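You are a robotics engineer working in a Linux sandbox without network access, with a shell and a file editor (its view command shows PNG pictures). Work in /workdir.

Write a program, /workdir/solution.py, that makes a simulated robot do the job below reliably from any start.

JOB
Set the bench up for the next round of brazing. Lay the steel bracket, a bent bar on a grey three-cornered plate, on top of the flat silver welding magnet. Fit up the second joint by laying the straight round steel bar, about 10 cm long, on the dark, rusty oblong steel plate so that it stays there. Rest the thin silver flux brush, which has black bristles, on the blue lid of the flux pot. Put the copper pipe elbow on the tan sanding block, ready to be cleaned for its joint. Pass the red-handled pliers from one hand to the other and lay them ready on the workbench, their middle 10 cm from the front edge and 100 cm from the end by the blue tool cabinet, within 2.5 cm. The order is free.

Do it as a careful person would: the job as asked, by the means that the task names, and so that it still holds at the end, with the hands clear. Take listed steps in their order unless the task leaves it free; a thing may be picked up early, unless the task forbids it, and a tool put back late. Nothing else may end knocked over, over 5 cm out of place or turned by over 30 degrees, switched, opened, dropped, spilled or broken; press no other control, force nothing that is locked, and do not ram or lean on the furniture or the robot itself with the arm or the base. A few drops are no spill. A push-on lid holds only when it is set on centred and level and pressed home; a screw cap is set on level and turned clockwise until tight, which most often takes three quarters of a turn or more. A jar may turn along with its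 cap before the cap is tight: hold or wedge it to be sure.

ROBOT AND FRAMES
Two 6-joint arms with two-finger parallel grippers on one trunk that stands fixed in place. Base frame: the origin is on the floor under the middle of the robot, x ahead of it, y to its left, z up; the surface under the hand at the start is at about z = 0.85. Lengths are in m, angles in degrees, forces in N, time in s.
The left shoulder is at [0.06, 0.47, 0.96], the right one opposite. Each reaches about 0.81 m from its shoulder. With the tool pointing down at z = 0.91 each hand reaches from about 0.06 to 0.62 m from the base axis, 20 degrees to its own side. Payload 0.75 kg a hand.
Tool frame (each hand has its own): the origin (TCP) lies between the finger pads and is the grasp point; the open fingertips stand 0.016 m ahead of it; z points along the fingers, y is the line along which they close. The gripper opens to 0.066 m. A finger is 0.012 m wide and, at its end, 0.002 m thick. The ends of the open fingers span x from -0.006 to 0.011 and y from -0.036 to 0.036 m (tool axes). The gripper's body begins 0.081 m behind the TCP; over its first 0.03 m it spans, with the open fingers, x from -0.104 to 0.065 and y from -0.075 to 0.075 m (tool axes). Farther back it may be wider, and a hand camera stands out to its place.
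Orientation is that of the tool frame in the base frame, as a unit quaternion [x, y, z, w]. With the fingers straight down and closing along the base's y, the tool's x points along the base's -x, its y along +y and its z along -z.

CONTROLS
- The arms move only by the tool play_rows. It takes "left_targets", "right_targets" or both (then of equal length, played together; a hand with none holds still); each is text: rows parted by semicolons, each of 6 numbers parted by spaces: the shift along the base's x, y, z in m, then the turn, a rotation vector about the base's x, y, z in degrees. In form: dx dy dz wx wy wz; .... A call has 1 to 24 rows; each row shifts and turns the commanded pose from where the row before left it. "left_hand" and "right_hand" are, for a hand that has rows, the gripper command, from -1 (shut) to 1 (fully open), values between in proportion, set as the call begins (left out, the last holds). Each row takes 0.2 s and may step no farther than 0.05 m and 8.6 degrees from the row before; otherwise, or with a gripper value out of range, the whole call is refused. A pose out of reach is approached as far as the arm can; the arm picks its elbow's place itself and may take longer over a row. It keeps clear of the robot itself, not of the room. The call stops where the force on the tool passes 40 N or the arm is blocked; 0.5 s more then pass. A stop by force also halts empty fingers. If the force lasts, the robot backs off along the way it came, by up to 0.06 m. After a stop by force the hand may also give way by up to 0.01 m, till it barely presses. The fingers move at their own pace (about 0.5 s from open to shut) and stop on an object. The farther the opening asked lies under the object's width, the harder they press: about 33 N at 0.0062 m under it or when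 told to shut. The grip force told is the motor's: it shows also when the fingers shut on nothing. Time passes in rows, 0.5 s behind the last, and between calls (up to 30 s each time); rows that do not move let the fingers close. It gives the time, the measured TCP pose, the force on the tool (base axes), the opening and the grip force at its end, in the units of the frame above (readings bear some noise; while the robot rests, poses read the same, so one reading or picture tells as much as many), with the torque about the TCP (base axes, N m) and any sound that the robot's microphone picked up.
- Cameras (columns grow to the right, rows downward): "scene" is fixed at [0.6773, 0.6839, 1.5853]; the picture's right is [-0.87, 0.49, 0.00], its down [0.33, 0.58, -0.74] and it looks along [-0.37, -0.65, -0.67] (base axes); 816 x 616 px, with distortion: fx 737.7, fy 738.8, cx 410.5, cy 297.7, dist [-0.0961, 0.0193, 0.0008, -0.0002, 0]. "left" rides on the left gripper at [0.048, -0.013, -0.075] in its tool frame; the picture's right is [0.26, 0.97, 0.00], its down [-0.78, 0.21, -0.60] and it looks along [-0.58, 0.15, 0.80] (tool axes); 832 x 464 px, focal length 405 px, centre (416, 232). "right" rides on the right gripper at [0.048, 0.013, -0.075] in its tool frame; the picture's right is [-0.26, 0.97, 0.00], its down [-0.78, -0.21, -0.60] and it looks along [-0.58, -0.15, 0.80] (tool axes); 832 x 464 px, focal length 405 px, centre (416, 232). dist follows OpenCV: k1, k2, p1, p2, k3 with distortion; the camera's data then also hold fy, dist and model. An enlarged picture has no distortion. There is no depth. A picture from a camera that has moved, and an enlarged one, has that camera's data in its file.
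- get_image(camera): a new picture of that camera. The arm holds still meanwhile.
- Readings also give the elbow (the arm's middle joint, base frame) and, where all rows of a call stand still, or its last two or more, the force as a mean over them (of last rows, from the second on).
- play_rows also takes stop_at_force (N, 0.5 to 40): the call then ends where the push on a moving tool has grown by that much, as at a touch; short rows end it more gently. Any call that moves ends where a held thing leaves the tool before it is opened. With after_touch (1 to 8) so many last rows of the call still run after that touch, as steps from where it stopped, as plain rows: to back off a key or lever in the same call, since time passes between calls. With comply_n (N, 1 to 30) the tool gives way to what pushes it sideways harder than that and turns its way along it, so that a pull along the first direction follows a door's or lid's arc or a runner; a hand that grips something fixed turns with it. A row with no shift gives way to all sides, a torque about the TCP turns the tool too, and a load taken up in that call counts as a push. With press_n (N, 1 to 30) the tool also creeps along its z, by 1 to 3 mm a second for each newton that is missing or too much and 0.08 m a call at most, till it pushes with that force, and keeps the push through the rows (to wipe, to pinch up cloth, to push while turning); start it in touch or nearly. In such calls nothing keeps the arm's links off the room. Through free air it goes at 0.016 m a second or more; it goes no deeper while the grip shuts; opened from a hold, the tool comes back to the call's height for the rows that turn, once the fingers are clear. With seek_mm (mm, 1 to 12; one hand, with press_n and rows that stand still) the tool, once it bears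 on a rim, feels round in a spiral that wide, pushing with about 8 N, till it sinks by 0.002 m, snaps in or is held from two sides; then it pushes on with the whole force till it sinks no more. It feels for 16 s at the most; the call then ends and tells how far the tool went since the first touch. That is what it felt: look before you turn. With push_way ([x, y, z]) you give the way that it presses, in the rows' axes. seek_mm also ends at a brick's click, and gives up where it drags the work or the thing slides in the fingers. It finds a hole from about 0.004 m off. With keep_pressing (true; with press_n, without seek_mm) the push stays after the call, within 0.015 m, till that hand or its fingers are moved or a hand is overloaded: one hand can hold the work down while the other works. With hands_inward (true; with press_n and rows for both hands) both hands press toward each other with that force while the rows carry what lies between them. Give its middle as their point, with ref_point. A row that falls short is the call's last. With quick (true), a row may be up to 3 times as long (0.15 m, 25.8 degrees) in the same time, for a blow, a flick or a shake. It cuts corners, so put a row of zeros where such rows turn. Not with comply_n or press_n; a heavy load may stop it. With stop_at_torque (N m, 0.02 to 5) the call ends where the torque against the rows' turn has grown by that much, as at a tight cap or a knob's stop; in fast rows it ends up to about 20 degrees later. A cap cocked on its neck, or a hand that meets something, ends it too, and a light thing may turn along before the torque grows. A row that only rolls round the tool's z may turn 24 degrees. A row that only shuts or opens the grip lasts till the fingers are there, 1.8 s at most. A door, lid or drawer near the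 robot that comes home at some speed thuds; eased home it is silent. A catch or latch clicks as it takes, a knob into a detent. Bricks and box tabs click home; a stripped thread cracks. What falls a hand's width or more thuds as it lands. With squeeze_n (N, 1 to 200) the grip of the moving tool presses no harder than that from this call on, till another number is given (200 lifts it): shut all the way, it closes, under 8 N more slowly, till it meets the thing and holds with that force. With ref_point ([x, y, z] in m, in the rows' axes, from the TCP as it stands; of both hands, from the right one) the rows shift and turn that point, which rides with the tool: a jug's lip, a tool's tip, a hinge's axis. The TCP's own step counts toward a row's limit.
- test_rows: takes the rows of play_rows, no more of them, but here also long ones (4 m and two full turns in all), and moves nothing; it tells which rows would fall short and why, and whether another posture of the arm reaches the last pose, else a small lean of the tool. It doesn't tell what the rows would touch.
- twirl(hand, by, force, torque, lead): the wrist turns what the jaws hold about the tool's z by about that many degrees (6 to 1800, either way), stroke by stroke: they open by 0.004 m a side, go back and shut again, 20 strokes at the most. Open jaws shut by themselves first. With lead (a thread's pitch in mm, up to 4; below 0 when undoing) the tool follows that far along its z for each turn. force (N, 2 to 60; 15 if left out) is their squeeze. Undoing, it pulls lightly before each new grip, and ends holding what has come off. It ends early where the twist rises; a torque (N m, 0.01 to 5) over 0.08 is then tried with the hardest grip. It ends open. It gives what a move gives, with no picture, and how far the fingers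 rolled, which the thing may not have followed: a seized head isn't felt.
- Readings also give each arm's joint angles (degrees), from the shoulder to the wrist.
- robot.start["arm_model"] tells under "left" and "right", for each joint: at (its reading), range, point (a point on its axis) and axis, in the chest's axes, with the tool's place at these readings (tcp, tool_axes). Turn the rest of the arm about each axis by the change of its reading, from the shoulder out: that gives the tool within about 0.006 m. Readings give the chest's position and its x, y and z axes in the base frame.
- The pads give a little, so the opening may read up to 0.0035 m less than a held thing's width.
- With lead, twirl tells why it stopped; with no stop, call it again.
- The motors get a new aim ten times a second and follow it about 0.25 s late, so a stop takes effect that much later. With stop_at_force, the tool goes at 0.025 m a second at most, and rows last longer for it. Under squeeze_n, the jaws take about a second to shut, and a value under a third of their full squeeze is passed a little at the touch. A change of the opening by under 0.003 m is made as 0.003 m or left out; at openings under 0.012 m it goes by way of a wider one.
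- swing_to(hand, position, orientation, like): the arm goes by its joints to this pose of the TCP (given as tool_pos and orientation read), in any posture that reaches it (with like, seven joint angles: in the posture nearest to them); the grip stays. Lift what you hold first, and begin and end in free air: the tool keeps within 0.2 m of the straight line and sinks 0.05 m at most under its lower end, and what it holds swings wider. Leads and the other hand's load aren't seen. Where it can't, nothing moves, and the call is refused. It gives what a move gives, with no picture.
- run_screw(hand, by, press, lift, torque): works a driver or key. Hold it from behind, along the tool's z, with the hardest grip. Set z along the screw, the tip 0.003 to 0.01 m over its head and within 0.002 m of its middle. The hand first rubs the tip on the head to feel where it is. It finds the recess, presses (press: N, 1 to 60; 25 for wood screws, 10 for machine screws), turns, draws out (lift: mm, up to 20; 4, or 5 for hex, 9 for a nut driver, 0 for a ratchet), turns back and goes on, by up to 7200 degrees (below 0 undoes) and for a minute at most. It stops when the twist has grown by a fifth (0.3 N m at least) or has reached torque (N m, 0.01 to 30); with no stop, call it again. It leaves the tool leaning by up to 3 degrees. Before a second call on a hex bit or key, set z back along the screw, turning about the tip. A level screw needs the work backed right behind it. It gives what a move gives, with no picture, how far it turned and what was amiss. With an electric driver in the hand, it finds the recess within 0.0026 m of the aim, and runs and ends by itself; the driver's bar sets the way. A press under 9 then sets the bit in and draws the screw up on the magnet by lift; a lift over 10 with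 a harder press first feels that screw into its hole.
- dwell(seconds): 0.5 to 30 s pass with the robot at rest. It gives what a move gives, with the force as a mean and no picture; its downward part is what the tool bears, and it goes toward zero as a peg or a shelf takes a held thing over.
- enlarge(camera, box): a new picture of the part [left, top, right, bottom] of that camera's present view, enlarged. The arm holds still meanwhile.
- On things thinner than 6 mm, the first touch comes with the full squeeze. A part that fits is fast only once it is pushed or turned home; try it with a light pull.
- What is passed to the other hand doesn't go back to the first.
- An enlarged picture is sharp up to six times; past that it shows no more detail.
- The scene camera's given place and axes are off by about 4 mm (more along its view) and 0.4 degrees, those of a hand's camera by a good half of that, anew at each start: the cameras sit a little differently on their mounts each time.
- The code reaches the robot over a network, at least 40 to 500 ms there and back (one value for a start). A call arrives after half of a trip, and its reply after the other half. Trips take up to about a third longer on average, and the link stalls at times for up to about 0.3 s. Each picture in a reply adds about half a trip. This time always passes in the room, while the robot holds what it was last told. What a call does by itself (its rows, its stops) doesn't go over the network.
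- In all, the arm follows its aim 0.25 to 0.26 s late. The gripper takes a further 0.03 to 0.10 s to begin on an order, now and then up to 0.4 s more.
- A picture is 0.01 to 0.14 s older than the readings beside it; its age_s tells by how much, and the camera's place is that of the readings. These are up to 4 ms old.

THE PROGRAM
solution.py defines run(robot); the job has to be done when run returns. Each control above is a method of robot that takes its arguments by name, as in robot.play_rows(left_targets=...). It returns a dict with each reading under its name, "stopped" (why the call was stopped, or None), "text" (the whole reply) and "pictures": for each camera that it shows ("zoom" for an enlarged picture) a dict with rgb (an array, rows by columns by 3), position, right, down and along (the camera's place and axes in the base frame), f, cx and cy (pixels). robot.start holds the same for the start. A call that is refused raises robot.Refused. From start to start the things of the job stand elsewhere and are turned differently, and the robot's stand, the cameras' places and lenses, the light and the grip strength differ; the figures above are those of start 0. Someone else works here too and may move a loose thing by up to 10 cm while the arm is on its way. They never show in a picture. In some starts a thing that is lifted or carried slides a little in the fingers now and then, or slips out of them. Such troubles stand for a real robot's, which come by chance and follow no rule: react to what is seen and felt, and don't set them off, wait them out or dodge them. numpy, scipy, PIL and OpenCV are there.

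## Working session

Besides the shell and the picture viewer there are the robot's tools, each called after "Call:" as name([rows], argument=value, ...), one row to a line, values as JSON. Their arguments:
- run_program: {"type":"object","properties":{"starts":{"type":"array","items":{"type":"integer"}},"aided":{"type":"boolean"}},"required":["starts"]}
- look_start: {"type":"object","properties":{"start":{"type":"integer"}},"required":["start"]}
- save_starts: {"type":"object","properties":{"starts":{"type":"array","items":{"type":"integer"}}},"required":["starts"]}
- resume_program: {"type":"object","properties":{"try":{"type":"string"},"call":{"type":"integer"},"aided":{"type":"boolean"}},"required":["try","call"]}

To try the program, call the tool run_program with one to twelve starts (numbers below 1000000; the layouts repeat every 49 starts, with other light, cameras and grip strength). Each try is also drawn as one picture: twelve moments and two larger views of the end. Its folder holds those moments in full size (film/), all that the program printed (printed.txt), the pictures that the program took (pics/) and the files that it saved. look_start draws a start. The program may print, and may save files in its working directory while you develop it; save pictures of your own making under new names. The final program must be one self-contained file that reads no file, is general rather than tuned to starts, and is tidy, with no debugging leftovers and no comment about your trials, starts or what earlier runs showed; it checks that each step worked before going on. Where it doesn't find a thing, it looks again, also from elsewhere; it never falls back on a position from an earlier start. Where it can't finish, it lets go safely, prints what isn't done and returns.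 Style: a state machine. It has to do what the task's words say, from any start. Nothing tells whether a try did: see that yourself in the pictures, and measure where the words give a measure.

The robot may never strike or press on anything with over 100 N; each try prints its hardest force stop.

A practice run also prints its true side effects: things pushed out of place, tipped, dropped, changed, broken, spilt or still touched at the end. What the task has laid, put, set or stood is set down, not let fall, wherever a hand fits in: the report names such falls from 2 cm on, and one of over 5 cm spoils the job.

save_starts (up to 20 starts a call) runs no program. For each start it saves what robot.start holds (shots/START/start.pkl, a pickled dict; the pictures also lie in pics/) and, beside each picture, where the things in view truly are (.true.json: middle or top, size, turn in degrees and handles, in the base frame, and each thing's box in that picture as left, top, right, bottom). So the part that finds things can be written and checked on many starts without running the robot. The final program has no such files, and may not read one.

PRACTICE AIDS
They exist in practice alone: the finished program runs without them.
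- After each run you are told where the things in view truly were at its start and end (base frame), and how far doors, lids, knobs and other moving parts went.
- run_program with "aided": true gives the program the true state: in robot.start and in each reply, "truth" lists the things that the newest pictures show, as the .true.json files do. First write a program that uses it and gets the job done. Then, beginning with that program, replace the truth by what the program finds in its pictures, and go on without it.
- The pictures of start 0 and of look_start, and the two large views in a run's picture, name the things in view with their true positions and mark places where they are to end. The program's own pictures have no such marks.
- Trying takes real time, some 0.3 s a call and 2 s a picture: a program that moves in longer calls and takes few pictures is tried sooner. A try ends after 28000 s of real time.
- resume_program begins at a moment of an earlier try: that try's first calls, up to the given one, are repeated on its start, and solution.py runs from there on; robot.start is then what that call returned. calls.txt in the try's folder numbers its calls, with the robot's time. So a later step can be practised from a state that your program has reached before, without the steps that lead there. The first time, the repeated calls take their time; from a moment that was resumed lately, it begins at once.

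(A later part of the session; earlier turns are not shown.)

```bash
cd /workdir && sed -n 1,420p src/p4_job.py
```

```text
# ---------------------------------------------------------------------------------------------
# Looking.

class Eyes:
    """Takes pictures, gives them their poses on the map and finds the things in them."""

    CLEAR = 0.5     # the least clearness of a thing that counts as seen

    def __init__(self, robot, arms, calibration, things):
        self.robot, self.arms, self.calibration, self.things = robot, arms, calibration, things
        self.wide = View.of(robot.start["pictures"]["scene"], 0.6)
        self.top = self.grain = None
        self.lifted = set()     # the things that may be on their supports by now
        self.refuted = []       # (shape, position) for each time that a close look has found nothing

    def scene(self, box=None):
        """The fixed camera's view, or an enlarged part of it, without the arms."""
        if box is None:
            view = View.of(self.robot.get_image(camera="scene")["pictures"]["scene"], 0.6)
        else:
            view = View.of(self.robot.enlarge(camera="scene", box=[int(side) for side in box])["pictures"]["zoom"], 1.0)
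        view = view.without([solid for arm in self.arms for solid in arm.solids()], round(view.lens[0] / 100))
        if self.top:
            view.match_exposure(self.top)
        return view

    def close_up(self, point):
        """A list with the fixed camera's enlarged view of a point, if it has one."""
        size, centre = np.array(self.wide.seen.shape[::-1]), self.wide.project(point)
        if (centre < 0).any() or (centre > size).any():
            return []
        corner = np.clip(centre - size / 6, 0, size * 2 / 3)
        return [self.scene(np.r_[corner, corner + size / 3])]

    def from_above(self, area):
        """The bench as seen from above, put together from enlarged views within an area."""
        top = self.scene().from_above(MAP_AREA, MM)
        spots = np.array([(x, y, BENCH_Z) for x in np.linspace(*area[:2], 20) for y in np.linspace(*area[2:], 30)])
        size, pixels = np.array(self.wide.seen.shape[::-1]) // 3, self.wide.project(spots)
        for corner in np.array(list(itertools.product(range(3), repeat=2))) * size:
            if ((pixels > corner) & (pixels < corner + size)).all(1).sum() > 5:
                tile = self.scene(np.r_[corner, corner + size])
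                if tile.match_exposure(top):
                    top.paste(tile)
        return top

    def hand(self, arm):
        """A hand camera's view. Matching it to the map also teaches the calibration."""
        view = View.of(self.robot.get_image(camera=arm.side)["pictures"][arm.side], 1.0)
        given, posture = view.pose, arm.posture
        view = view.at(arm.pose @ np.linalg.inv(posture.pose) @ given).without(arm.solids(True), 10)
        view = view.at(nudged(given, self.calibration.error(arm, posture, True), posture.pose[:3, 3]))
        view = view.without([solid for other in self.arms if other is not arm for solid in other.solids()], 8)
        fix = self.grain.register(self.others_out(view, (), 4), arm.pose[:3, 3], self.calibration.doubt(arm, posture))
        if fix and self.calibration.learn(arm, given, fix):
            view = view.at(fix.view.pose)
        view.match_exposure(self.top)
        return view

    def others_out(self, view, kept, margin=1):
        return view.without([solid for shape, pose in self.things.items() if shape not in kept
                             for solid in shape.solids(pose)], margin)

    def seen(self, sighting):
        return sighting is not None and sighting.clearness > self.CLEAR and sighting.share > 0.3

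    def find(self, shape, views, area=None):
        """Looks for a thing on the bench and on its support, and notes where it is."""
        support, alone = SUPPORTS.get(shape), [self.others_out(view, (shape,)) for view in views]
        sightings = [shape.search(alone, area or shape.area)]
        if shape in self.things:
            sightings += [sighting for sighting in [self.look_again(shape, views)] if shape.whole(alone, sighting.pose)]
        if shape in self.lifted and support in self.things:
            under = self.things[support]
            sighting = shape.search([self.others_out(view, (shape, support)) for view in views],
                                    around(under[:3, 3], support.radius), under[2, 3] + support.top, 3)
            if sighting and support.beside(under, sighting.pose[None, :3, 3])[0] < 5 * MM:
                sightings.append(sighting)
        sightings = list(filter(self.seen, sightings))
        if sightings:
            self.things[shape] = max(sightings, key=lambda sighting: sighting.merit).pose
        return bool(sightings)

    def find_torch(self, views):
        """The torch stands where the views show the bands of its bottle orange, and nothing beside it."""
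        spots = np.dstack(np.meshgrid(np.arange(*MAP_AREA[:2], 6 * MM), np.arange(*MAP_AREA[2:], 6 * MM), BENCH_Z))
        on = [(33, turn, height, 1, -1) for turn in (-65, -30, 0, 30, 65) for height in (12, 30, 180, 205)]
        off = [(46, turn, 0, -2, 0) for turn in (-90, -45, 0, 45, 90)] + [(46, turn, 190, -2, 0) for turn in (-90, 90)]
        votes = 0.0
        for view, (radius, turn, height, orange, wood) in itertools.product(views, on + off):
            outward = unit((view.position - spots) * (1, 1, 0)) @ spin("z", turn)
            tone, seen = view.sample(spots + (radius * outward + height * UP) * MM)
            votes = votes + seen * (orange * colour_match(tone, "orange") + wood * colour_match(tone, "wood"))
        if votes.max() > 3.5:
            self.things[TORCH] = frame(spots[np.unravel_index(votes.argmax(), votes.shape)])

    def find_all(self, views):
        """Finds everything anew: in all views together, or else in one of them."""
        self.things.clear()
        self.find_torch(views)
        for shape in SEARCH_ORDER:
            any(self.find(shape, choice) for choice in [views] + [[view] for view in views if len(views) > 1])

    def find_anew(self, shapes):
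        """Looks for lost things with the fixed camera, but not where a close look has refuted them."""
        top = self.from_above(WORK_AREA)
        for shape in shapes:
            self.things.pop(shape, None)
        for shape in sorted(shapes, key=SEARCH_ORDER.index):
            wrong = [spot for other, spot in self.refuted if other is shape]
            if self.find(shape, [top]) and any(np.linalg.norm(self.things[shape][:3, 3] - spot) < 8 * MM
                                               for spot in wrong):
                del self.things[shape]

    def look_again(self, shape, views):
        """A sighting near where a thing is known to be, else how little of it shows just there."""
        pose = self.things[shape]
        kept = (shape, SUPPORTS.get(shape)) if pose[2, 3] > BENCH_Z + MM else (shape,)
        views = [self.others_out(view, kept) for view in views]
        sighting = shape.fit(views, pose, 6 * MM)
        if len(views) > 1 and not self.seen(sighting):
            sighting = max((shape.fit([view], pose, 6 * MM) for view in views), key=lambda single: single.merit)
        return sighting if self.seen(sighting) else Sighting(pose, *np.ravel(shape.rate(views, pose[None])))

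    def in_hand(self, grasp, views):
        """The pose of a held thing, which may have slid along its length and swung about the pads."""
        pose = grasp.load_pose()
        swing = pose[:3, 1] / grasp.shape.radius
        twists = np.array([np.r_[pose[:3, 0], 0, 0, 0], np.r_[np.cross(pose[:3, :3] @ grasp.pad, swing), swing]])
        sighting = grasp.shape.fit(views, pose, 24 * MM, twists)
        return sighting.pose if self.seen(sighting) else pose

    def follow(self, shape, views, thorough):
        """Brings a thing's pose up to date, unless it is hidden. Gives how far it has moved."""
        known, sighting = self.things[shape], self.look_again(shape, views)
        if self.seen(sighting) and not thorough:
            self.things[shape] = sighting.pose
        elif sighting.share > 0.3 and not self.find(shape, views, around(known[:3, 3], 0.15)):
            self.refuted.append((shape, self.things.pop(shape)[:3, 3]))
            raise Mishap(f"the {shape.name} is not where it was")
        turn = wrap(yaw_of(self.things[shape]) - yaw_of(known), shape.period)
        self.things[shape] = lying(*self.things[shape][:3, 3], yaw_of(known) + turn)
        return np.linalg.norm(self.things[shape][:3, 3] - known[:3, 3]) + abs(np.radians(turn)) * shape.radius


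# ---------------------------------------------------------------------------------------------
# The job. Each state does one step and gives the state that follows.

class Job:
    TRIES = 12              # for each thing
    MISHAPS = 30            # in all

    def __init__(self, robot):
        self.robot = robot
        self.calibration = Calibration(np.array(robot.start["pictures"]["scene"]["position"]))
        readings = dict(robot.start)
        self.arms = [Arm(robot, side, readings, self.calibration) for side in ("left", "right")]
        self.arms[0].partner, self.arms[1].partner = self.arms[::-1]
        self.planner = Planner(self.arms)
        self.things = self.planner.things
        self.eyes = Eyes(robot, self.arms, self.calibration, self.things)
        self.plan = None
        self.load = None        # the grasp by which a thing is held
        self.refuge = None      # a pose in which that thing can be put back
        self.holders = {shape: [] for shape in SUPPORTS}        # the arms that have held each thing, in turn
        self.parked = set()
        self.tries = dict.fromkeys(SUPPORTS, 0)
        self.searches = self.mishaps = 0

    def run(self):
        state = self.map_bench
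        while state:
            try:
                state = state()
            except (Mishap, self.robot.Refused) as mishap:
                print(f"{state.__name__}: {mishap}")
                self.mishaps += 1
                state = self.recover if self.mishaps < self.MISHAPS else self.finish

    # Moves that the states share.

    def travel(self, arm, goal):
        load = self.load if self.load and self.load.arm is arm else None
        self.parked.discard(arm)
        if arm.pose[2, 3] > CRUISE + 0.04:
            arm.anchor()
        for corner in self.planner.route(arm, goal, load):
            arm.move(corner, Arm.CAREFUL if load else Arm.BRISK, 8 * MM)

    def bring(self, goal):
        """Takes the hand with the load to a pose, and checks that it holds it as before."""
        self.travel(self.load.arm, goal)
        if not self.holds(self.load):
            raise Mishap(f"the {self.load.shape.name} has slipped")

    def park(self, *arms):
        for arm in arms:
            if arm not in self.parked:
                self.travel(arm, frame(arm.shoulder + (0.06, -0.21 * arm.sign, 0.09), tool_axes(-65 * arm.sign, 0)))
                self.parked.add(arm)

    def look_at(self, arm, point, like):
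        """Takes a hand to where it sees a point well, and gives its view."""
        pose = self.planner.viewpoint(arm, point, like)
        if pose is None:
            raise Mishap(f"the {arm.side} hand has no place to look from")
        self.travel(arm, pose)
        return self.eyes.hand(arm)

    def look_over(self, arm, x, y, yaw):
        self.travel(arm, frame((x, y, BENCH_Z + 0.21), tool_axes(yaw, 0)))
        return self.eyes.hand(arm)

    def take(self, grasp):
        """Shuts the hand, and checks that it has got the thing."""
        grasp.arm.set_opening(0)
        if not self.holds(grasp):
            raise Mishap(f"the {grasp.arm.side} hand closed to {grasp.arm.width / MM:.0f} mm, "
                         f"not on the {grasp.shape.name}")
        self.eyes.lifted.add(grasp.shape)
        if grasp.arm not in self.holders[grasp.shape]:
            self.holders[grasp.shape].append(grasp.arm)

    def let_go(self, place):
        """Opens the hand where the load has touched down, and lifts it clear."""
        grasp = self.load
        grasp.arm.ease_off()
        self.load, self.things[grasp.shape] = None, place
        grasp.arm.set_opening(grasp.opening + 6 * MM)
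        grasp.arm.move(shifted(grasp.arm.pose, 45 * MM * UP), Arm.GENTLE)

    def put_back(self):
        """Lays the load down at its refuge or, where that has been tried, at a free spot."""
        grasp, place, self.refuge = self.load, self.refuge, None
        self.things.pop(grasp.shape, None)
        if place is None:
            place, _ = self.planner.place_for(grasp, self.planner.free_spots(grasp.shape), grasp.load_pose())
        if place is None:
            raise Mishap(f"no place for the {grasp.shape.name}")
        self.park(grasp.arm.partner)
        self.travel(grasp.arm, grasp.over(place))
        grasp.arm.touch_down(place @ grasp.hold)
        self.let_go(place)

    @staticmethod
    def holds(grasp):
        return -3.5 * MM < grasp.arm.width - grasp.grip.width * MM < min(5, 0.6 * grasp.grip.width) * MM

    def miss(self, shape):
        """How far a thing is from lying as it should; up to 0 is good."""
        if shape not in self.things or self.planner.target(shape) is None:
            return np.inf
        middle, support = self.planner.middle(shape), SUPPORTS[shape]
        if support is None:
            return np.linalg.norm(middle - self.planner.goal) - 9 * MM if len(self.holders[shape]) > 1 else np.inf
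        if middle[2] < BENCH_Z + support.top / 2:
            return np.inf
        return support.beside(self.things[support], middle[None])[0] + 0.48 * support.depth

    def plan_for(self, shape):
        """The best plan in which the thing does not go back to a hand that has given it up."""
        planner, holders = self.planner, self.holders[shape]
        passing = shape is PLIERS and len(holders) < 2
        arms = (holders if passing else holders[1:]) or self.arms
        if passing:
            arms = [arm for arm in arms if np.linalg.norm(planner.middle(shape) - arm.shoulder) < 0.78]
            plans = [planner.plan_passing(shape, arm, self.things[shape]) for arm in arms]
        else:
            plans = [planner.plan(shape, arms, planner.places(shape))]
        if not any(plan and plan.cost < 10 for plan in plans):
            if passing:
                for plan in filter(None, [planner.plan_passing(shape, arm) for arm in arms]):
                    plans.append(planner.plan_relay(shape, [plan.grasp.arm], [(plan.cost, plan.grasp)]))
            else:
                plans.append(planner.plan_relay(shape, arms, planner.onward(shape, arms)))
        return min(filter(None, plans), key=lambda plan: plan.cost, default=None)

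    # The states.

    def map_bench(self):
        """Maps the bench with the fixed camera, and has each hand look over its side."""
        self.park(*self.arms)
        top = self.eyes.top = self.eyes.from_above(MAP_AREA)
        self.planner.front = top.edge((0.12, 0.36, -0.35, 0.15), 0, -1)
        if not self.planner.front:
            raise Mishap("the front edge of the bench was not found")
        self.eyes.find_all([top])
        self.eyes.grain = Grain(self.eyes.others_out(top, (), 3))
        self.eyes.find_all([top] + [self.look_over(arm, 0.30, 0.26 * arm.sign, yaw * arm.sign)
                                    for arm in self.arms for yaw in (0, 30)])
        return self.choose

    def survey(self):
        """With the arms out of the way, checks that everything is where it is thought to be."""
        self.park(*self.arms)
        wide, lost = self.eyes.scene(), []
        for shape in set(SUPPORTS) | set(filter(None, SUPPORTS.values())):
            sighting = self.eyes.look_again(shape, [wide]) if shape in self.things else None
            if sighting and sighting.share > 0.3 and sighting.clearness < Eyes.CLEAR + 0.05:
                sighting = self.eyes.look_again(shape, self.eyes.close_up(self.planner.middle(shape)) or [wide])
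            if not sighting or (sighting.share > 0.3 and not self.eyes.seen(sighting)):
                lost.append(shape)
            elif self.eyes.seen(sighting) and np.linalg.norm((sighting.pose - self.things[shape])[:3, 3]) > 5 * MM:
                self.things[shape] = sighting.pose
        if lost:
            self.eyes.find_anew(lost)
        return self.choose

    def search(self):
        """Looks for missing things with the hands' cameras, from several places."""
        self.searches += 1
        for y, yaw, arm in itertools.product((0.25, 0.05, 0.40), (0, -50, 40), self.arms):
            missing = [shape for shape in SEARCH_ORDER if shape not in self.things and shape is not BRICK]
            if missing:
                self.park(*(other for other in self.arms if other is not arm))
                view = self.look_over(arm, 0.27 + 0.08 * (self.searches % 2), y * arm.sign, yaw * arm.sign)
                for shape in missing:
                    self.eyes.find(shape, [view])
        return self.choose

    def choose(self):
        """Takes the first open task that has a good plan, else the one with the best."""
        plans, missing = [], False
        for shape, support in SUPPORTS.items():
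            if self.miss(shape) <= 0 or self.tries[shape] >= self.TRIES:
                continue
            if shape not in self.things or (support and support not in self.things):
                missing = True
                if not self.searches:
                    return self.search
            elif self.planner.target(shape) is None:
                return self.measure_bench
            else:
                plans += filter(None, [self.plan_for(shape)])
                if plans and plans[-1].cost < 7:
                    break
        if not plans:
            return self.search if missing and self.searches < 4 else self.finish
        self.plan = min(plans, key=lambda plan: plan.cost)
        self.tries[self.plan.grasp.shape] += 1
        return self.approach

    def measure_bench(self):
        """Finds the end of the bench with the left hand, and from it the place for the pliers."""
        self.tries[PLIERS] += 1
        left, front = self.arms[0], self.planner.front
        self.park(self.arms[1])
        for y, yaw in ((0.02, -55), (0.22, -25), (0.36, 20)):
            self.look_over(left, front + 0.08, y, yaw)
        for y in np.arange(0.55, 0.90, 0.10):
            view = self.look_over(left, front + 0.05, y, 75)
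            on_map, in_room = (nudged(left.reading, self.calibration.error(left, left.posture, True, mapped))
                               for mapped in (True, False))
            view = view.at(in_room @ np.linalg.inv(on_map) @ view.pose)
            end = view.edge((front + 0.01, front + 0.16, y - 0.08, y + 0.15), 1, 1)
            if end and not view.edge((front - 0.04, front + 0.04, end + 0.01, end + 0.13), 0, -1):
                break
        else:
            raise Mishap("the end of the bench was not found")
        y = self.calibration.on_map(np.array([front + FROM_FRONT, end - FROM_END, BENCH_Z]))[1]
        self.planner.goal = np.array([front + FROM_FRONT, y, BENCH_Z])
        return self.choose

    def approach(self):
        """Looks at the thing from above; the plan stands only if it has stayed where it was."""
        grasp = self.plan.grasp
        self.park(*(arm for arm in self.arms if arm is not grasp.arm))
        grasp.arm.set_opening(WIDEST)
        view = self.look_at(grasp.arm, self.planner.middle(grasp.shape), self.things[grasp.shape] @ grasp.hold)
        return self.pick if self.eyes.follow(grasp.shape, [view], True) < 10 * MM else self.choose

    def pick(self):
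        grasp = self.plan.grasp
        arm, shape = grasp.arm, grasp.shape
        arm.set_opening(grasp.opening)
        self.travel(arm, shifted(self.things[shape] @ grasp.hold, HOVER * UP))
        if self.eyes.follow(shape, [self.eyes.hand(arm)], False) > 12 * MM:
            return self.choose
        if arm.touch_down(self.things[shape] @ grasp.hold) > 8 * MM:
            raise Mishap(f"the fingers have met something over the {shape.name}")
        arm.relax()
        self.take(grasp)
        self.load, self.refuge = grasp, self.things.pop(shape)
        arm.move(grasp.over(self.refuge), Arm.GENTLE, 10 * MM)
        return self.hand_over if self.plan.taker else self.deliver

    def hand_over(self):
        """Holds the load out; the other hand sees how it hangs, and takes it."""
        giver, taker = self.load, self.plan.taker
        shape = giver.shape
        self.bring(self.plan.meeting @ giver.hold)
        giver.arm.move(self.plan.meeting @ giver.hold, Arm.GENTLE, 3 * MM)
        self.things[shape] = giver.load_pose()
        taker.arm.set_opening(WIDEST)
        self.travel(taker.arm, backed(self.things[shape] @ taker.hold, 60 * MM))
        views = [self.eyes.hand(arm) for arm in (taker.arm, giver.arm)] + self.eyes.close_up(self.planner.middle(shape))
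        pose, hanging = giver.load_pose(), self.eyes.in_hand(giver, views)
        slide, _, sag = carry(np.linalg.inv(pose) @ hanging, taker.pad) - taker.pad
        if abs(slide) > 10 * MM or turn_between(pose, hanging) > 12:
            raise Mishap(f"the {shape.name} has shifted in the {giver.arm.side} hand")
        taker.hold = shifted(taker.hold, -3 * MM * UP)
        goal = pose @ shifted(taker.hold, (slide, 0, sag))
        taker.arm.move(backed(goal, 30 * MM), Arm.GENTLE, 3 * MM)
        taker.arm.move(goal, Arm.GENTLE, 2.5 * MM)
        self.take(taker)
        del self.things[shape]
        self.load, self.refuge = taker, self.plan.place
        giver.arm.set_opening(WIDEST)
        giver.arm.move(backed(giver.arm.pose, 60 * MM), Arm.GENTLE, 10 * MM)
        self.park(giver.arm)
        return self.deliver

    def deliver(self):
        """Carries the load over its place, and plans anew if the support has moved."""
        grasp, support = self.load, SUPPORTS[self.load.shape]
        for _ in range(4):
            self.bring(grasp.over(self.plan.place))
            views = [self.eyes.hand(grasp.arm)] + self.eyes.close_up(self.plan.place[:3, 3])
```

```bash
cd /workdir && sed -n 420,500p src/p4_job.py && cat src/p3_plan.py
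```

```text
            views = [self.eyes.hand(grasp.arm)] + self.eyes.close_up(self.plan.place[:3, 3])
            if self.plan.place[2, 3] < BENCH_Z + MM or self.follow_support(support, views):
                return self.set_down
        raise Mishap(f"the {support.name} is not seen in one place")

    def follow_support(self, support, views):
        """Moves the planned place along with the support. Tells whether that has stayed."""
        before = self.planner.middle(support)
        held = self.load.shape.solids(self.load.load_pose())
        if self.eyes.follow(support, [view.without(held, 3) for view in views], True) < 10 * MM:
            self.plan.place = shifted(self.plan.place, self.planner.middle(support) - before)
            return True
        place, _ = self.planner.place_for(self.load, self.planner.places(self.load.shape), self.plan.place)
        if place is None:
            raise Mishap(f"the {support.name} cannot be reached with this grasp")
        self.plan.place = place
        return False

    def set_down(self):
        if self.load.arm.touch_down(self.plan.place @ self.load.hold) > 12 * MM:
            raise Mishap(f"the {self.load.shape.name} has met something over its place")
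        self.let_go(self.plan.place)
        return self.inspect

    def inspect(self):
        """Sees where the thing has come to lie."""
        grasp = self.plan.taker or self.plan.grasp
        middle = self.planner.middle(grasp.shape)
        grasp.arm.set_opening(WIDEST)
        views = [self.look_at(grasp.arm, middle, grasp.arm.pose)]
        self.park(grasp.arm)
        views += self.eyes.close_up(middle)
        if self.plan.place[2, 3] > BENCH_Z + MM:
            self.eyes.follow(SUPPORTS[grasp.shape], views, False)
        self.eyes.follow(grasp.shape, views, True)
        return self.survey

    def recover(self):
        """Puts back what is still held, and frees the hands."""
        if self.plan:
            self.planner.failures.update(grasp.kind for grasp in (self.plan.grasp, self.plan.taker) if grasp)
            self.plan = None
        if self.load:
            self.load.arm.set_opening(0)
            if self.load.arm.width < 2.5 * MM:
                self.load = None
        for arm in self.arms:
            if arm not in self.parked and not (self.load and self.load.arm is arm):
                if arm.width < 55 * MM:
                    arm.set_opening(arm.width + 20 * MM)
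                arm.move(backed(arm.pose, 45 * MM), Arm.GENTLE)
        if self.load:
            self.put_back()
        return self.survey if self.eyes.grain else self.map_bench

    def finish(self):
        """Leaves the hands empty and clear, and tells what is not done."""
        for _ in range(3):
            try:
                if self.load:
                    self.put_back()
                self.park(*self.arms)
            except (Mishap, self.robot.Refused) as mishap:
                print(f"finish: {mishap}")
        left = [shape.name for shape in SUPPORTS if self.miss(shape) > 0]
        print("Not done: " + ", ".join(left) if left else "The bench is set up.")


def run(robot):
    Job(robot).run()


# ---------------------------------------------------------------------------------------------
# The bench as it is known, and plans for the hands.

SUPPORTS = {BRACKET: MAGNET, BAR: PLATE, ELBOW: BLOCK, PLIERS: None, BRUSH: LID}     # in order of work
SEARCH_ORDER = (LID, BLOCK, PLIERS, MAGNET, BRICK, PLATE, BRACKET, ELBOW, BRUSH, BAR)
FROM_FRONT, FROM_END = 0.10, 1.00           # where the pliers are laid
HOVER = 35 * MM
CRUISE = BENCH_Z + 0.085                    # a hand on its way clears any loose thing at this height


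@dataclass
class Grasp:
    arm: Arm
    shape: Shape
    grip: Grip
    opening: float
    hold: np.ndarray        # the tool's pose in the thing's frame
    cost: float
    kind: tuple             # shared by grasps that are much alike

    @property
    def pad(self):
        """The point between the pads, in the thing's frame."""
        return np.r_[np.multiply(self.grip.point, MM), self.shape.level]

    def load_pose(self):
        return self.arm.pose @ np.linalg.inv(self.hold)

    def hanging(self):
        """Balls that fill the thing as low as it may hang, in its own frame."""
        balls = self.shape.balls[::2].copy()
        balls[:, 2] -= self.shape.droop * np.linalg.norm(balls[:, :2] - self.pad[:2], axis=1)
        return balls

    def over(self, where):
        """The tool's pose with the thing held clear over a place."""
        return shifted(where @ self.hold, max(HOVER, 5 * MM - self.hanging()[:, 2].min()) * UP)


@dataclass
class Plan:
    grasp: Grasp
    place: np.ndarray       # the thing's pose at the end
    cost: float
    taker: Grasp = None     # the other hand's grasp and the thing's pose while it is passed
    meeting: np.ndarray = None


def cheapest(options, rate):
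    """The best of (least cost, option) pairs and its cost, with what `rate` adds to that."""
    best, least = None, np.inf
    for cost, option in sorted(options, key=lambda pair: pair[0]):
        if cost >= least:
            break
        cost += rate(option)
        if cost < least:
            best, least = option, cost
    return best, least


def crowding(gap, wanted):
    """The cost of having less room than is wanted."""
    return np.inf if gap < -3 * MM else 10 * ramp(gap, wanted, -3 * MM) ** 2


def turn_between(first, second):
    return np.degrees(np.linalg.norm(twist_between(first, second)[3:]))


def backed(pose, distance):
    return shifted(pose, -distance * pose[:3, 2])


class Planner:
    def __init__(self, arms):
        self.arms = arms
        self.things = {}        # shape: pose on the map
        self.front = None       # x of the bench's front edge
        self.goal = None        # of the pliers
        self.failures = Counter()       # by the kind of grasp

    def middle(self, shape):
        return carry(self.things[shape], shape.middle)

    def target(self, shape):
        """Where the thing's middle is to lie, or None if that is not known."""
        support = SUPPORTS[shape]
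        if support is None:
            return self.goal
        return self.middle(support) + support.top * UP if support in self.things else None

    def gap(self, points, margins, skip=()):
        """The least distance of points, less their margins, from the things on the bench."""
        low, high = points.min(0) - 0.09, points.max(0) + 0.09
        gaps = [(shape.gaps(pose, points) - margins).min() for shape, pose in self.things.items()
                if shape not in skip and pose[2, 3] + shape.top + shape.crown > low[2]
                and (np.abs(pose[:2, 3].clip(low[:2], high[:2]) - pose[:2, 3]) < shape.radius).all()]
        return min(gaps, default=0.04)

    def room(self, posture, pose, opening, skip=(), load=None):
        """The gap between an arm with its load and what stands about."""
        hand = hand_skin(opening)
        points, margins = carry(pose, hand), allowance(hand)
        gap = min((points[:, 2] - margins)[-len(BODY_SKIN):].min() - BENCH_Z, self.gap(points, margins, skip),
                  self.gap(posture.bones(), 0.05, skip))
        if load:
            balls = load.hanging()
            points = carry(pose @ np.linalg.inv(load.hold), balls[:, :3])
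            gap = min(gap, self.gap(points, balls[:, 3] + 3 * MM, skip))
        return gap

    def rate(self, arm, pose, opening, wanted, skip=(), load=None):
        """The cost of having a hand at a pose."""
        if Posture(arm.shoulder, pose).span > 0.63:
            return np.inf
        posture = arm.posture_for(pose)
        strain = posture.strain()
        if strain == np.inf:
            return strain
        return strain + crowding(self.room(posture, pose, opening, skip, load), wanted)

    def rate_contact(self, grasp, where, skip):
        """The cost of holding a thing where it lies, and of hovering over that."""
        pose = where @ grasp.hold
        cost = self.rate(grasp.arm, pose, grasp.opening, 14 * MM, skip)
        if cost < np.inf:
            cost += 0.5 * grasp.arm.posture_for(grasp.over(where)).strain()
        return cost

    def grasps(self, shape, arm):
        """All ways to take a thing with the fingertips down on what bears it."""
        leans, narrowings = ((0,), (0,)) if shape is PLIERS else ((0, -10, 10), (0, 1))
        for grip, flip, tilt, lean, narrow in itertools.product(
                shape.grips, (-90, 90), (0, 12, -12, 24, -24, 34, -34, 42, 49), leans, narrowings):
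            axes = tool_axes(grip.closing + flip, tilt, lean)
            opening = (grip.opening - narrow * 0.4 * (grip.opening - grip.width)) * MM
            height = -(np.concatenate(both_fingers(FINGERTIP, grip.width * MM)) @ axes[2]).min()
            pad = np.r_[np.multiply(grip.point, MM), shape.level]
            hold = frame(pad + axes[:, 2] * (height - pad[2]) / axes[2, 2], axes)
            hand = hand_skin(opening)
            gap = (shape.gaps(np.eye(4), carry(hold, hand)) - allowance(hand)).min()
            cost = (grip.cost + (tilt / 28) ** 2 + 0.5 * (tilt > 45) + 0.6 * abs(lean) + 1.5 * narrow
                    + 0.5 * crowding(gap, 4 * MM))
            kind = arm, shape, grip.point, flip, np.sign(tilt)
            if cost < np.inf:
                yield Grasp(arm, shape, grip, opening, hold, cost + max(self.failures[kind] - 1, 0), kind)

    def places(self, shape):
        """The poses in which a thing may end, with their costs."""
        support, target, places = SUPPORTS[shape], self.target(shape), []
        shifts = np.r_[[np.zeros(3)], 12 * MM * STAR, 24 * MM * STAR] if support else np.zeros((1, 3))
        under = self.things[support] if support else np.eye(4)
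        for shift in shifts @ under[:3, :3].T:
            if support and support.beside(under, (target + shift)[None])[0] > -22 * MM:
                continue
            for yaw in range(0, 360, 20 if shift.any() else 10):
                axes = spin("z", yaw + yaw_of(under))
                place = frame(target + shift - axes @ shape.middle, axes)
                points, radii = carry(place, shape.balls[:, :3]), shape.balls[:, 3]
                cost = crowding(self.gap(points, radii + 3 * MM, (shape, support)), 20 * MM)
                if support:
                    overhang = support.beside(under, points) + radii + 6 * MM
                    cost += 600 * np.maximum(overhang, 0).mean() * (support is not LID)
                    cost += 2 * ramp(self.gap(points * (1, 1, 0), radii, (shape, support)), 15 * MM, 0)
                places.append((cost + (500 if support is LID else 150) * np.linalg.norm(shift), place))
        return places

    def rate_carry(self, grasp, start, end):
        """The cost of the turn and the postures on the way of a thing from one pose to another."""
        arm = grasp.arm
        postures = [Posture(arm.shoulder, pose) for pose in arm.way(grasp.over(start), grasp.over(end), (0.10, 30))]
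        turn = abs(postures[-1].yaw() - postures[0].yaw())
        return turn / 120 + max((posture.strain(-0.1) for posture in postures[1:-1]), default=0) / 10

    def place_for(self, grasp, places, start=None):
        """The best place for a thing that is held so and comes from the pose `start`, and its cost."""
        if not places:
            return None, np.inf
        shape, support = grasp.shape, SUPPORTS[grasp.shape]
        costs, poses = (np.array(column) for column in zip(*places))
        wrists = (poses @ backed(grasp.hold, Posture.HAND))[:, :3, 3]
        costs[np.linalg.norm(wrists - grasp.arm.shoulder, axis=1) > 0.62] = np.inf
        skip = (shape,)
        if poses[0, 2, 3] > BENCH_Z + MM:
            skip = (shape, support)
            tips = (poses @ np.r_[grasp.pad, 1])[:, :3]
            costs += 3 * ramp(support.beside(self.things[support], tips), -12 * MM, 0)
        turns = np.zeros(len(poses))
        if start is not None:
            turns = np.abs(wrap(np.degrees(np.arctan2(poses[:, 1, 0], poses[:, 0, 0])) - yaw_of(start))) / 120

        def rate(index):
            cost = self.rate_contact(grasp, poses[index], skip)
            if cost < np.inf and start is not None:
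                cost += self.rate_carry(grasp, start, poses[index]) - turns[index]
            return cost

        best, cost = cheapest(zip(costs + turns, range(len(poses))), rate)
        return None if best is None else poses[best], cost

    def plan(self, shape, arms, places):
        """The best way to take a thing to one of these places with one of these arms, or None."""
        start, ends = self.things[shape], {}

        def rate(grasp):
            cost = self.rate_contact(grasp, start, (shape,))
            if cost < np.inf:
                ends[id(grasp)], more = self.place_for(grasp, places, start)
                cost += more
            return cost

        grasp, cost = cheapest([(grasp.cost, grasp) for arm in arms for grasp in self.grasps(shape, arm)], rate)
        return grasp and Plan(grasp, ends[id(grasp)], cost)

    def onward(self, shape, arms):
        """The grasps, with their costs, by which a thing is best laid down where it is to end."""
        ends, best = self.places(shape), []
        for arm in arms:
            grasps = [(grasp.cost + self.place_for(grasp, ends)[1], grasp)
                      for grasp in self.grasps(shape, arm)]
            best += sorted(grasps, key=lambda pair: pair[0])[:4]
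        return best

    def free_spots(self, shape):
        """Poses on the bench, with their costs, in which a thing would lie clear of the others."""
        spots = []
        for x, y, yaw in itertools.product(np.arange(0.08, 0.29, 0.04), np.arange(-0.25, 0.26, 0.05),
                                           range(0, 360, 45)):
            spot = lying(self.front + x, y, BENCH_Z, yaw)
            points = carry(spot, shape.balls[:, :3])
            cost = crowding(self.gap(points, shape.balls[:, 3] + 10 * MM, (shape,)), 30 * MM)
            if cost < 3 and points[:, 0].min() > self.front + 0.03:
                spots.append((cost, spot))
        return spots

    def plan_relay(self, shape, arms, onward):
        """A way to a free spot on the bench at which one of the onward grasps can be made, or None."""
        spots = [(2 + cost + cheapest(onward, lambda grasp: self.rate_contact(grasp, spot, (shape,)))[1], spot)
                 for cost, spot in self.free_spots(shape)]
        return self.plan(shape, arms, spots)

    def plan_passing(self, shape, giver, start=None):
        """The best way for one hand to hold a thing and for the other to lay it down, or None."""
        picks = [(grasp.cost + (0 if start is None else self.rate_contact(grasp, start, (shape,))), grasp)
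                 for grasp in self.grasps(shape, giver)]
        picks, places, pairs = [pick for pick in picks if pick[0] < np.inf], self.places(shape), []
        for grasp in self.grasps(shape, giver.partner) if picks else ():
            place, cost = self.place_for(grasp, places)
            pairs += [(first + grasp.cost + cost, Plan(pick, place, 0, grasp)) for first, pick in picks
                      if np.linalg.norm(pick.pad - grasp.pad) > 35 * MM]

        def rate(plan):
            cost = 2 * crowding(self.between_hands(plan.grasp, plan.taker), 22 * MM)
            if cost < np.inf:
                plan.meeting, more = self.meeting_for(plan, start)
                cost += more
            return cost

        plan, cost = cheapest(pairs, rate)
        if plan:
            plan.cost = cost
        return plan

    @staticmethod
    def between_hands(giver, taker):
        """The least gap between two hands while the one comes and the other goes."""
        hand = hand_skin(WIDEST)
        first, second = (np.concatenate([carry(backed(grasp.hold, step), hand) for step in steps])
                         for grasp, steps in ((giver, (0, 0.03)), (taker, (0,))))
        coming = cKDTree(first[:len(hand)]).query(carry(backed(taker.hold, 0.03), hand))[0].min()
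        return min(cKDTree(first).query(second)[0].min(), coming) - 12 * MM

    def meeting_for(self, plan, start):
        """A pose for the thing, low over the bench, at which both hands can hold it."""
        shape = plan.grasp.shape

        def rate(meeting):
            cost = 0.0
            for grasp, load in ((plan.taker, None), (plan.grasp, plan.grasp)):
                pose = meeting @ grasp.hold
                if cost < np.inf:
                    cost += self.rate(grasp.arm, pose, WIDEST, 25 * MM, (shape,), load)
                if cost < np.inf:
                    cost += 0.5 * grasp.arm.posture_for(backed(pose, 0.06)).strain()
            if cost < np.inf and start is not None:
                cost += 0.5 * (self.rate_carry(plan.grasp, start, meeting)
                               + self.rate_carry(plan.taker, meeting, plan.place))
            return cost

        options = [(15 * height + 3 * np.hypot(x, y) + abs(turn) / 90,
                    frame(self.goal + (x, y, height), spin("z", turn) @ plan.place[:3, :3]))
                   for x, y, height, turn in itertools.product(
                       (0.0, 0.04), (0.0, 0.05, 0.10, 0.15), (0.045, 0.07, 0.10), (0, -20, 20, -45, 45))]
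        return cheapest(options, rate)

    def viewpoint(self, arm, point, like):
        """A pose, turned much like the given one, from which the hand's camera sees a point."""
        yaw = np.degrees(np.arctan2(-like[0, 1], like[1, 1]))
        tilt = np.degrees(np.arctan2(-like[2, 0], -like[2, 2]))
        outward = wrap(np.degrees(arm.posture_for(like).heading) - yaw)
        options = []
        for share, lean, slant, distance in itertools.product(
                (0, 0.5, 1), {0, 12, 24, round(tilt)}, (26, 36, 46), (0.20, 0.17, 0.24)):
            axes = tool_axes(yaw + share * outward, lean)
            ray = axes @ spin("y", -slant) @ unit(np.array([0, -5 * arm.camera.pose[1, 3], 1]))
            pose = frame(point - distance * ray - axes @ arm.camera.pose[:3, 3], axes)
            if pose[2, 3] > point[2] + 0.055:
                options.append((share * abs(outward) / 40 + abs(lean - tilt) / 25 + abs(distance - 0.2) * 15
                                + max(lean + slant - 30, 0) / 10, pose))
        return cheapest(options, lambda pose: self.rate(arm, pose, arm.width, 30 * MM))[0]

    def route(self, arm, goal, load):
        """Poses by way of which the hand goes to a goal, as low as is clear of everything."""
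        start, opening, partner = arm.pose, arm.width, arm.partner
        hand = hand_skin(opening)
        other = cKDTree(np.r_[carry(partner.pose, hand_skin(partner.width)), partner.posture.sleeve()])

        def within_reach(pose, height):
            pose = shifted(pose, max(height - pose[2, 3], 0) * UP)
            posture = arm.posture_for(pose)
            inward = unit((arm.shoulder - posture.wrist) * (1, 1, 0))
            return shifted(pose, 1.3 * max(posture.span - 0.565, 0) * inward)

        def rate(corners):
            cost = 0.0
            for first, second in zip([start] + corners, corners):
                poses = arm.way(first, second, (0.025, 12))
                for before, pose in zip(poses, poses[1:]):
                    posture = arm.posture_for(pose)
                    apart = other.query(np.r_[carry(pose, hand), posture.sleeve()], distance_upper_bound=0.06)[0]
                    gap = min(self.room(posture, pose, opening, (), load), apart.min() - 20 * MM)
                    trouble = 25 * crowding(max(gap, -3 * MM), 25 * MM) + 1e4 * max(-gap, 0)
                    cost += distance_between(before, pose) * (trouble + min(2 * posture.strain(-0.2), 1200))
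            return cost

        options, lowest = [], min(start[2, 3], goal[2, 3])
        if np.linalg.norm((goal - start)[:2, 3]) > 0.07:
            lowest = max(lowest, CRUISE)
        for rise in np.arange(0, max(1.10 - lowest, 0.01), 0.025):
            up, over = within_reach(start, lowest + rise), within_reach(goal, lowest + rise)
            half = arm.way(up, over, (0.01, 2))
            half = half[len(half) // 2]
            if not load:
                half = frame(half[:3, 3], tool_axes(Posture(arm.shoulder, half).yaw(), 0))
            aside = (0, 0.12 * arm.sign, 0)
            detours = shifted(half, (min(0.36 - half[0, 3], 0.10), 0, 0)), shifted(up, aside), shifted(over, aside)
            options += [(6 * rise, [up, over, goal])] + [(6 * rise + 2, [up, by, over, goal]) for by in detours]
        corners, cost = cheapest(options, rate)
        if cost > 40:
            raise Mishap(f"no clear way for the {arm.side} hand")
        return [second for first, second in zip([start] + corners, corners)
                if np.abs(twist_between(first, second)).max() > 1e-4]
```

```bash
cd /workdir && sed -n 1,330p src/p1_vision.py
```

```text
"""Sets a brazing bench up with two arms.

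The fixed camera gives a map of the bench as seen from above, in which the things are found by
their outlines and colours. The hand cameras are matched to the wood grain of that map, which
tells where the hands truly are. A state machine then surveys, plans, picks, passes, lays down
and checks each thing, and does again what has not worked.
"""
import itertools
from collections import Counter
from dataclasses import dataclass, field

import cv2
import numpy as np
from scipy.spatial import cKDTree
from scipy.spatial.transform import Rotation

MM = 0.001
BENCH_Z = 0.85
UP = np.array([0.0, 0.0, 1.0])
STAR = np.array([(np.cos(angle), np.sin(angle), 0.0) for angle in np.radians(np.arange(0, 360, 45))])
MAP_AREA = (0.10, 1.00, -0.76, 1.00)        # x from, x to, y from, y to
WORK_AREA = (0.16, 0.82, -0.62, 0.56)


# ---------------------------------------------------------------------------------------------
# Geometry. A pose is a 4 x 4 matrix; a twist is a shift and a rotation vector in base axes.

def spin(axis, degrees):
    return Rotation.from_euler(axis, degrees, degrees=True).as_matrix()


def frame(position=(0.0, 0.0, 0.0), axes=np.eye(3)):
    pose = np.eye(4)
    pose[:3, :3], pose[:3, 3] = axes, position
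    return pose


def lying(x, y, z, yaw):
    return frame((x, y, z), spin("z", yaw))


def yaw_of(pose):
    return np.degrees(np.arctan2(pose[1, 0], pose[0, 0]))


def wrap(degrees, period=360.0):
    return (degrees + period / 2) % period - period / 2


def unit(vectors):
    return vectors / np.maximum(np.linalg.norm(vectors, axis=-1, keepdims=True), 1e-9)


def carry(pose, points):
    return np.asarray(points) @ pose[:3, :3].T + pose[:3, 3]


def shifted(pose, shift):
    return frame(pose[:3, 3] + shift, pose[:3, :3])


def nudged(pose, twist, pivot=None):
    """The pose turned about the pivot (its own origin if none is given) and shifted."""
    pivot = pose[:3, 3] if pivot is None else pivot
    turn = Rotation.from_rotvec(twist[3:]).as_matrix()
    return frame(pivot + turn @ (pose[:3, 3] - pivot) + twist[:3], turn @ pose[:3, :3])


def twist_between(start, end):
    turn = Rotation.from_matrix(end[:3, :3] @ start[:3, :3].T).as_rotvec()
    return np.r_[end[:3, 3] - start[:3, 3], turn]


def distance_between(start, end):
    """The length of a move, with a turn counted as the way of a point 0.1 m from its axis."""
    return np.linalg.norm(twist_between(start, end) * np.repeat([1, 0.1], 3))


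def around(point, radius):
    return point[0] - radius, point[0] + radius, point[1] - radius, point[1] + radius


def ramp(value, zero, one):
    return np.clip((value - zero) / (one - zero), 0.0, 1.0)


# ---------------------------------------------------------------------------------------------
# Pictures. A tone is (lightness, redness, yellowness): log colours, less those of the bench.

def colour_match(tone, colour):
    """How well tones fit a named colour, from 0 to 1."""
    light, red, yellow = np.moveaxis(tone, -1, 0)
    warm = red + yellow
    if colour == "steel":
        return ramp(warm, -0.11, -0.22) * ramp(warm, -0.72, -0.60) * ramp(light, -0.95, -0.65)
    if colour == "dull":
        return ramp(warm, -0.12, -0.25) * ramp(warm, -0.76, -0.64) * ramp(light, 0.45, 0.15)
    if colour == "pale":
        return ramp(warm, -0.02, -0.12) * ramp(light, 0.10, 0.28)
    if colour == "black":
        return ramp(light, -0.30, -0.55) * ramp(warm, 0.0, -0.12)
    if colour == "blue":
        return ramp(warm, -0.54, -0.66)
    if colour == "tan":
        return ramp(yellow, 0.07, 0.15) * ramp(red, 0.17, 0.08)
    if colour == "red":
        return ramp(red, 0.14, 0.28) * ramp(yellow, 0.17, 0.09)
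    if colour == "copper":
        return np.maximum(ramp(warm, 0.08, 0.24) * ramp(red, -0.04, 0.08) * ramp(yellow, 0.02, 0.09),
                          0.7 * ramp(light, 0.35, 0.55) * ramp(warm, -0.3, -0.15))
    if colour == "orange":
        return ramp(red, 0.24, 0.38) * ramp(yellow, 0.06, 0.14)
    return (ramp(np.abs(light + 0.05), 0.60, 0.50) * ramp(np.abs(red - 0.02), 0.20, 0.16)
            * ramp(np.abs(yellow - 0.03), 0.13, 0.10))


class View:
    """A picture as tones, with the pixels that show the room and the camera's pose and lens."""

    def __init__(self, tone, seen, pose, lens, distortion=None):
        self.tone, self.seen, self.pose = tone, seen, pose
        self.lens, self.distortion = lens, distortion

    @classmethod
    def of(cls, picture, blur):
        logs = np.log(cv2.GaussianBlur(picture["rgb"].astype(np.float32), (0, 0), blur) + 4)
        tone = np.dstack([logs[..., 1], logs[..., 0] - logs[..., 1], logs[..., 1] - logs[..., 2]])
        few = tone[::3, ::3].reshape(-1, 3)
        wood = ((few > (4.1, 0.09, 0.03)) & (few < (5.5, 0.38, 0.24))).all(1)
        tone -= np.median(few[wood], 0) if wood.mean() > 0.02 else np.float32([4.85, 0.25, 0.11])
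        axes = np.array([picture["right"], picture["down"], picture["along"]]).T
        pose = frame(picture["position"], Rotation.from_matrix(axes).as_matrix())
        lens = picture["f"], picture.get("fy", picture["f"]), picture["cx"], picture["cy"]
        return cls(tone, np.ones(tone.shape[:2], np.float32), pose, lens, picture.get("dist"))

    @property
    def position(self):
        return self.pose[:3, 3]

    def at(self, pose):
        return View(self.tone, self.seen, pose, self.lens, self.distortion)

    def project(self, points):
        local = (points - self.position) @ self.pose[:3, :3]
        depth = np.maximum(local[..., 2], 1e-3)
        x, y = local[..., 0] / depth, local[..., 1] / depth
        if self.distortion is not None:
            k1, k2, p1, p2, k3 = self.distortion
            r2 = np.minimum(x * x + y * y, 1.5)
            gain = 1 + r2 * (k1 + r2 * (k2 + r2 * k3))
            x, y = (x * gain + 2 * p1 * x * y + p2 * (r2 + 2 * x * x),
                    y * gain + 2 * p2 * x * y + p1 * (r2 + 2 * y * y))
        fx, fy, cx, cy = self.lens
        return np.stack([fx * x + cx, fy * y + cy], -1).clip(-9999, 9999)

    def spot(self, pixels, z=BENCH_Z):
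        """Where the rays through these pixels meet a level plane."""
        fx, fy, cx, cy = self.lens
        slopes = (np.asarray(pixels, float) - (cx, cy)) / (fx, fy)
        rays = np.concatenate([slopes, np.ones_like(slopes[..., :1])], -1) @ self.pose[:3, :3].T
        return self.position + rays * (z - self.position[2]) / np.minimum(rays[..., 2:], -0.05)

    def sample(self, points):
        """The tones at a two-dimensional array of points, and whether they are seen."""
        pixels = self.project(points).astype(np.float32) - 0.5
        tone = cv2.remap(self.tone, pixels, None, cv2.INTER_LINEAR)
        return tone, cv2.remap(self.seen, pixels, None, cv2.INTER_LINEAR) > 0.99

    def points(self, z=BENCH_Z, band=np.s_[:]):
        rows, columns = (np.arange(count) + 0.5 for count in self.seen.shape)
        return self.spot(np.dstack(np.meshgrid(columns, rows[band])), z)

    def from_above(self, area, step, z=BENCH_Z):
        """The picture of a camera in the same place that looks straight down; rows run along x."""
        x, y, height = self.position - (area[0], area[2], z)
        size = round((area[1] - area[0]) / step), round((area[3] - area[2]) / step)
        pose = frame(self.position, [[0, 1, 0], [1, 0, 0], [0, 0, -1]])
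        top = View(np.zeros((*size, 3), np.float32), np.zeros(size, np.float32), pose,
                   (height / step, height / step, y / step, x / step))
        top.paste(self, z)
        return top

    def without(self, solids, margin):
        """The view with the outlines of these convex sets of points struck out."""
        hidden = np.zeros(self.seen.shape, np.uint8)
        for points in solids:
            ahead = (points - self.position) @ self.pose[:3, 2] > 0.004
            if ahead.sum() > 2:
                outline = cv2.convexHull(self.project(points[ahead]).round().astype(np.int32))
                cv2.fillConvexPoly(hidden, outline, 1)
        hidden = cv2.dilate(hidden, np.ones((2 * margin + 1,) * 2, np.uint8))
        return View(self.tone, self.seen * (hidden == 0), self.pose, self.lens, self.distortion)

    def wood(self):
        return (colour_match(self.tone, "wood") > 0.5) & (self.seen > 0)

    def match_exposure(self, other):
        """Shifts the tones so that the bare bench looks as in the other view. Tells whether it could."""
        rows, columns = np.indices(self.seen.shape)[:, ::6, ::6] + 0.5
        tone, seen = other.sample(self.spot(np.dstack([columns, rows])))
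        both = seen & self.wood()[::6, ::6] & (colour_match(tone, "wood") > 0.5)
        if both.sum() > 300:
            self.tone = self.tone + np.median((tone - self.tone[::6, ::6])[both], 0)
        return both.sum() > 300

    def paste(self, other, z=BENCH_Z):
        """Takes over what another picture from the same place shows steeply enough."""
        for first in range(0, len(self.seen), 100):
            band = np.s_[first:first + 100]
            points = self.points(z, band)
            tone, seen = other.sample(points)
            seen &= self.position[2] - z > 0.3 * np.linalg.norm(points - self.position, axis=-1)
            new = seen | (self.seen[band] == 0)
            self.tone[band][new], self.seen[band][new] = tone[new], seen[new]

    def edge(self, area, axis, outward):
        """Where the wood first ends in a long straight line on the way along x (0) or y (1), or None."""
        top = self.from_above(area, MM)
        glow, wood, seen = (np.moveaxis(np.float32(image), axis, 1)[:, ::outward].copy()
                            for image in (top.tone @ (1, 3, 0), top.wood(), top.seen))
        offsets = np.arange(-12, 13)[None]
        within, beyond = (offsets < 0) & (offsets > -5), offsets > 1
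        drop = (cv2.filter2D(glow, -1, within / 4) - cv2.dilate(glow, np.uint8(beyond))).clip(0, 2)
        known = cv2.erode(seen, np.uint8(offsets > -5), borderValue=0)
        votes = known * cv2.filter2D(wood, -1, within / 4) * (ramp(drop, 0.05, 0.3) + drop / 20)
        shares = []
        for slope in np.radians(np.arange(-4, 4.1, 0.5)):
            shear = np.float32([[1, slope, -slope * len(seen) / 2], [0, 1, 0]])
            total, count = (cv2.warpAffine(image, shear, seen.shape[::-1]).sum(0) for image in (votes, known))
            shares.append(total / np.maximum(count, 110))
        shares = np.max(shares, 0)
        if shares.max() <= 0.7:
            return None
        first = np.argmax(shares > max(0.7, shares.max() - 0.2))
        return area[2 * axis + (outward < 0)] + outward * (first + shares[first:first + 9].argmax()) * MM


@dataclass
class Fix:
    """A view at its true pose, how much of it agrees with the map, and the pose's covariance."""
    view: View
    area: float
    share: float
    spread: np.ndarray


class Grain:
    """The bench's wood grain, against which a hand camera finds its own pose."""

    STEPS = (2 * MM, 1 * MM)
    CELL = 16 * MM

    def __init__(self, top):
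        self.levels = []
        for step in self.STEPS:
            pattern, known = self.pattern(top.from_above(MAP_AREA, step))
            slopes = [cv2.Sobel(pattern, -1, a, b, scale=1 / (8 * step)) for a, b in ((0, 1), (1, 0))]
            self.levels.append((pattern, slopes, known.astype(np.float32)))

    @staticmethod
    def pattern(top):
        """The fine structure of lightness and redness, of even strength, and where it is known."""
        known = cv2.erode(top.wood().astype(np.uint8), np.ones((3, 3), np.uint8)) > 0
        weight = known.astype(np.float32)[..., None]

        def smooth(image, sigma):
            total = cv2.GaussianBlur(weight, (0, 0), sigma)[..., None]
            return cv2.GaussianBlur(image * weight, (0, 0), sigma) / (total + 1e-3)

        detail = (smooth(top.tone[..., :2], 1.0) - smooth(top.tone[..., :2], 5.5)) * weight
        usual = np.sqrt((detail ** 2).sum((0, 1)) / max(int(known.sum()), 1))
        strength = np.sqrt(smooth(detail ** 2, 9.0)) + 0.5 * usual + 1e-6
        return np.clip(detail / strength, -2, 2), known

    @staticmethod
    def area_seen(view):
        height = view.position[2] - BENCH_Z
        middle = view.spot((view.lens[2], 0.5 * view.lens[3])) - view.position
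        middle *= min(1.0, 1.2 * height / np.hypot(*middle[:2]))
        return around(view.position + middle, np.clip(1.1 * height, 0.10, 0.20))

    def slide(self, view):
        """The level shift that fits the view best to the map, and how well it does."""
        step, reach = self.STEPS[0], 18
        area = self.area_seen(view)
        pattern, _ = self.pattern(view.from_above(area, step))
        origin = np.float32([[1, 0, reach - (area[2] - MAP_AREA[2]) / step],
                             [0, 1, reach - (area[0] - MAP_AREA[0]) / step]])
        size = pattern.shape[1] + 2 * reach, pattern.shape[0] + 2 * reach
        fit = cv2.matchTemplate(cv2.warpAffine(self.levels[0][0], origin, size), pattern, cv2.TM_CCORR)
        row, column = np.unravel_index(fit.argmax(), fit.shape)
        return fit.max() / ((pattern ** 2).sum() + 500), np.array([row - reach, column - reach, 0]) * step

    def refine(self, view, level):
        """Gauss-Newton on the camera's pose."""
        step = self.STEPS[level]
        known_pattern, slopes, known = self.levels[level]
        top = view.from_above(self.area_seen(view), step)
        pattern, shown = self.pattern(top)
        shown &= np.indices(shown.shape).sum(0) % 2 == 0
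        thinning = shown.sum() // 15000 + 1
        points, pattern = top.points()[shown][::thinning], pattern[shown][::thinning]
        if len(points) < 300:
            return Fix(view, 0.0, 0.0, None)
        cells = np.unique((points[:, :2] // self.CELL) @ (1000, 1), return_inverse=True)[1]
        sights, pose = (points - view.position) @ view.pose[:3, :3], view.pose
        for _ in range(12):
            rays = sights @ pose[:3, :3].T
            rays *= (BENCH_Z - pose[2, 3]) / np.minimum(rays[:, 2:], -1e-3)
            pixels = ((pose[:2, 3] + rays[:, :2] - MAP_AREA[::2]) / step - 0.5)[None, :, ::-1]
            there, along_x, along_y, valid = (
                cv2.remap(image, pixels.astype(np.float32), None, cv2.INTER_LINEAR)[0]
                for image in (known_pattern, *slopes, known))
            valid = valid > 0.99
            cross, own, other = (np.bincount(cells, (a * b).sum(1) * valid)
                                 for a, b in ((pattern, there), (pattern, pattern), (there, there)))
            agreement = (cross / np.sqrt(own * other + 25))[cells]
            weight = valid * (0.05 + ramp(agreement, 0.2, 0.6))
            along_z = -(along_x * rays[:, :1] + along_y * rays[:, 1:2]) / rays[:, 2:]
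            slope = np.stack([along_x, along_y, along_z], -1)
            jacobian = np.concatenate([slope, np.cross(rays[:, None], slope)], -1).reshape(-1, 6)
            weighted = jacobian.T * np.repeat(weight, 2)
            firmness = weighted @ jacobian + np.diag([1e6] * 3 + [4e4] * 3)
            twist = np.linalg.solve(firmness, weighted @ (pattern - there).ravel())
            pose = nudged(pose, 1.4 * twist)
            if np.abs(twist[:3]).max() < 0.03 * step:
                break
        good = (valid & (agreement > 0.6)).sum()
        return Fix(view.at(pose), good * 2 * thinning * step ** 2, good / max(valid.sum(), 1),
                   100 * np.linalg.inv(firmness))
```

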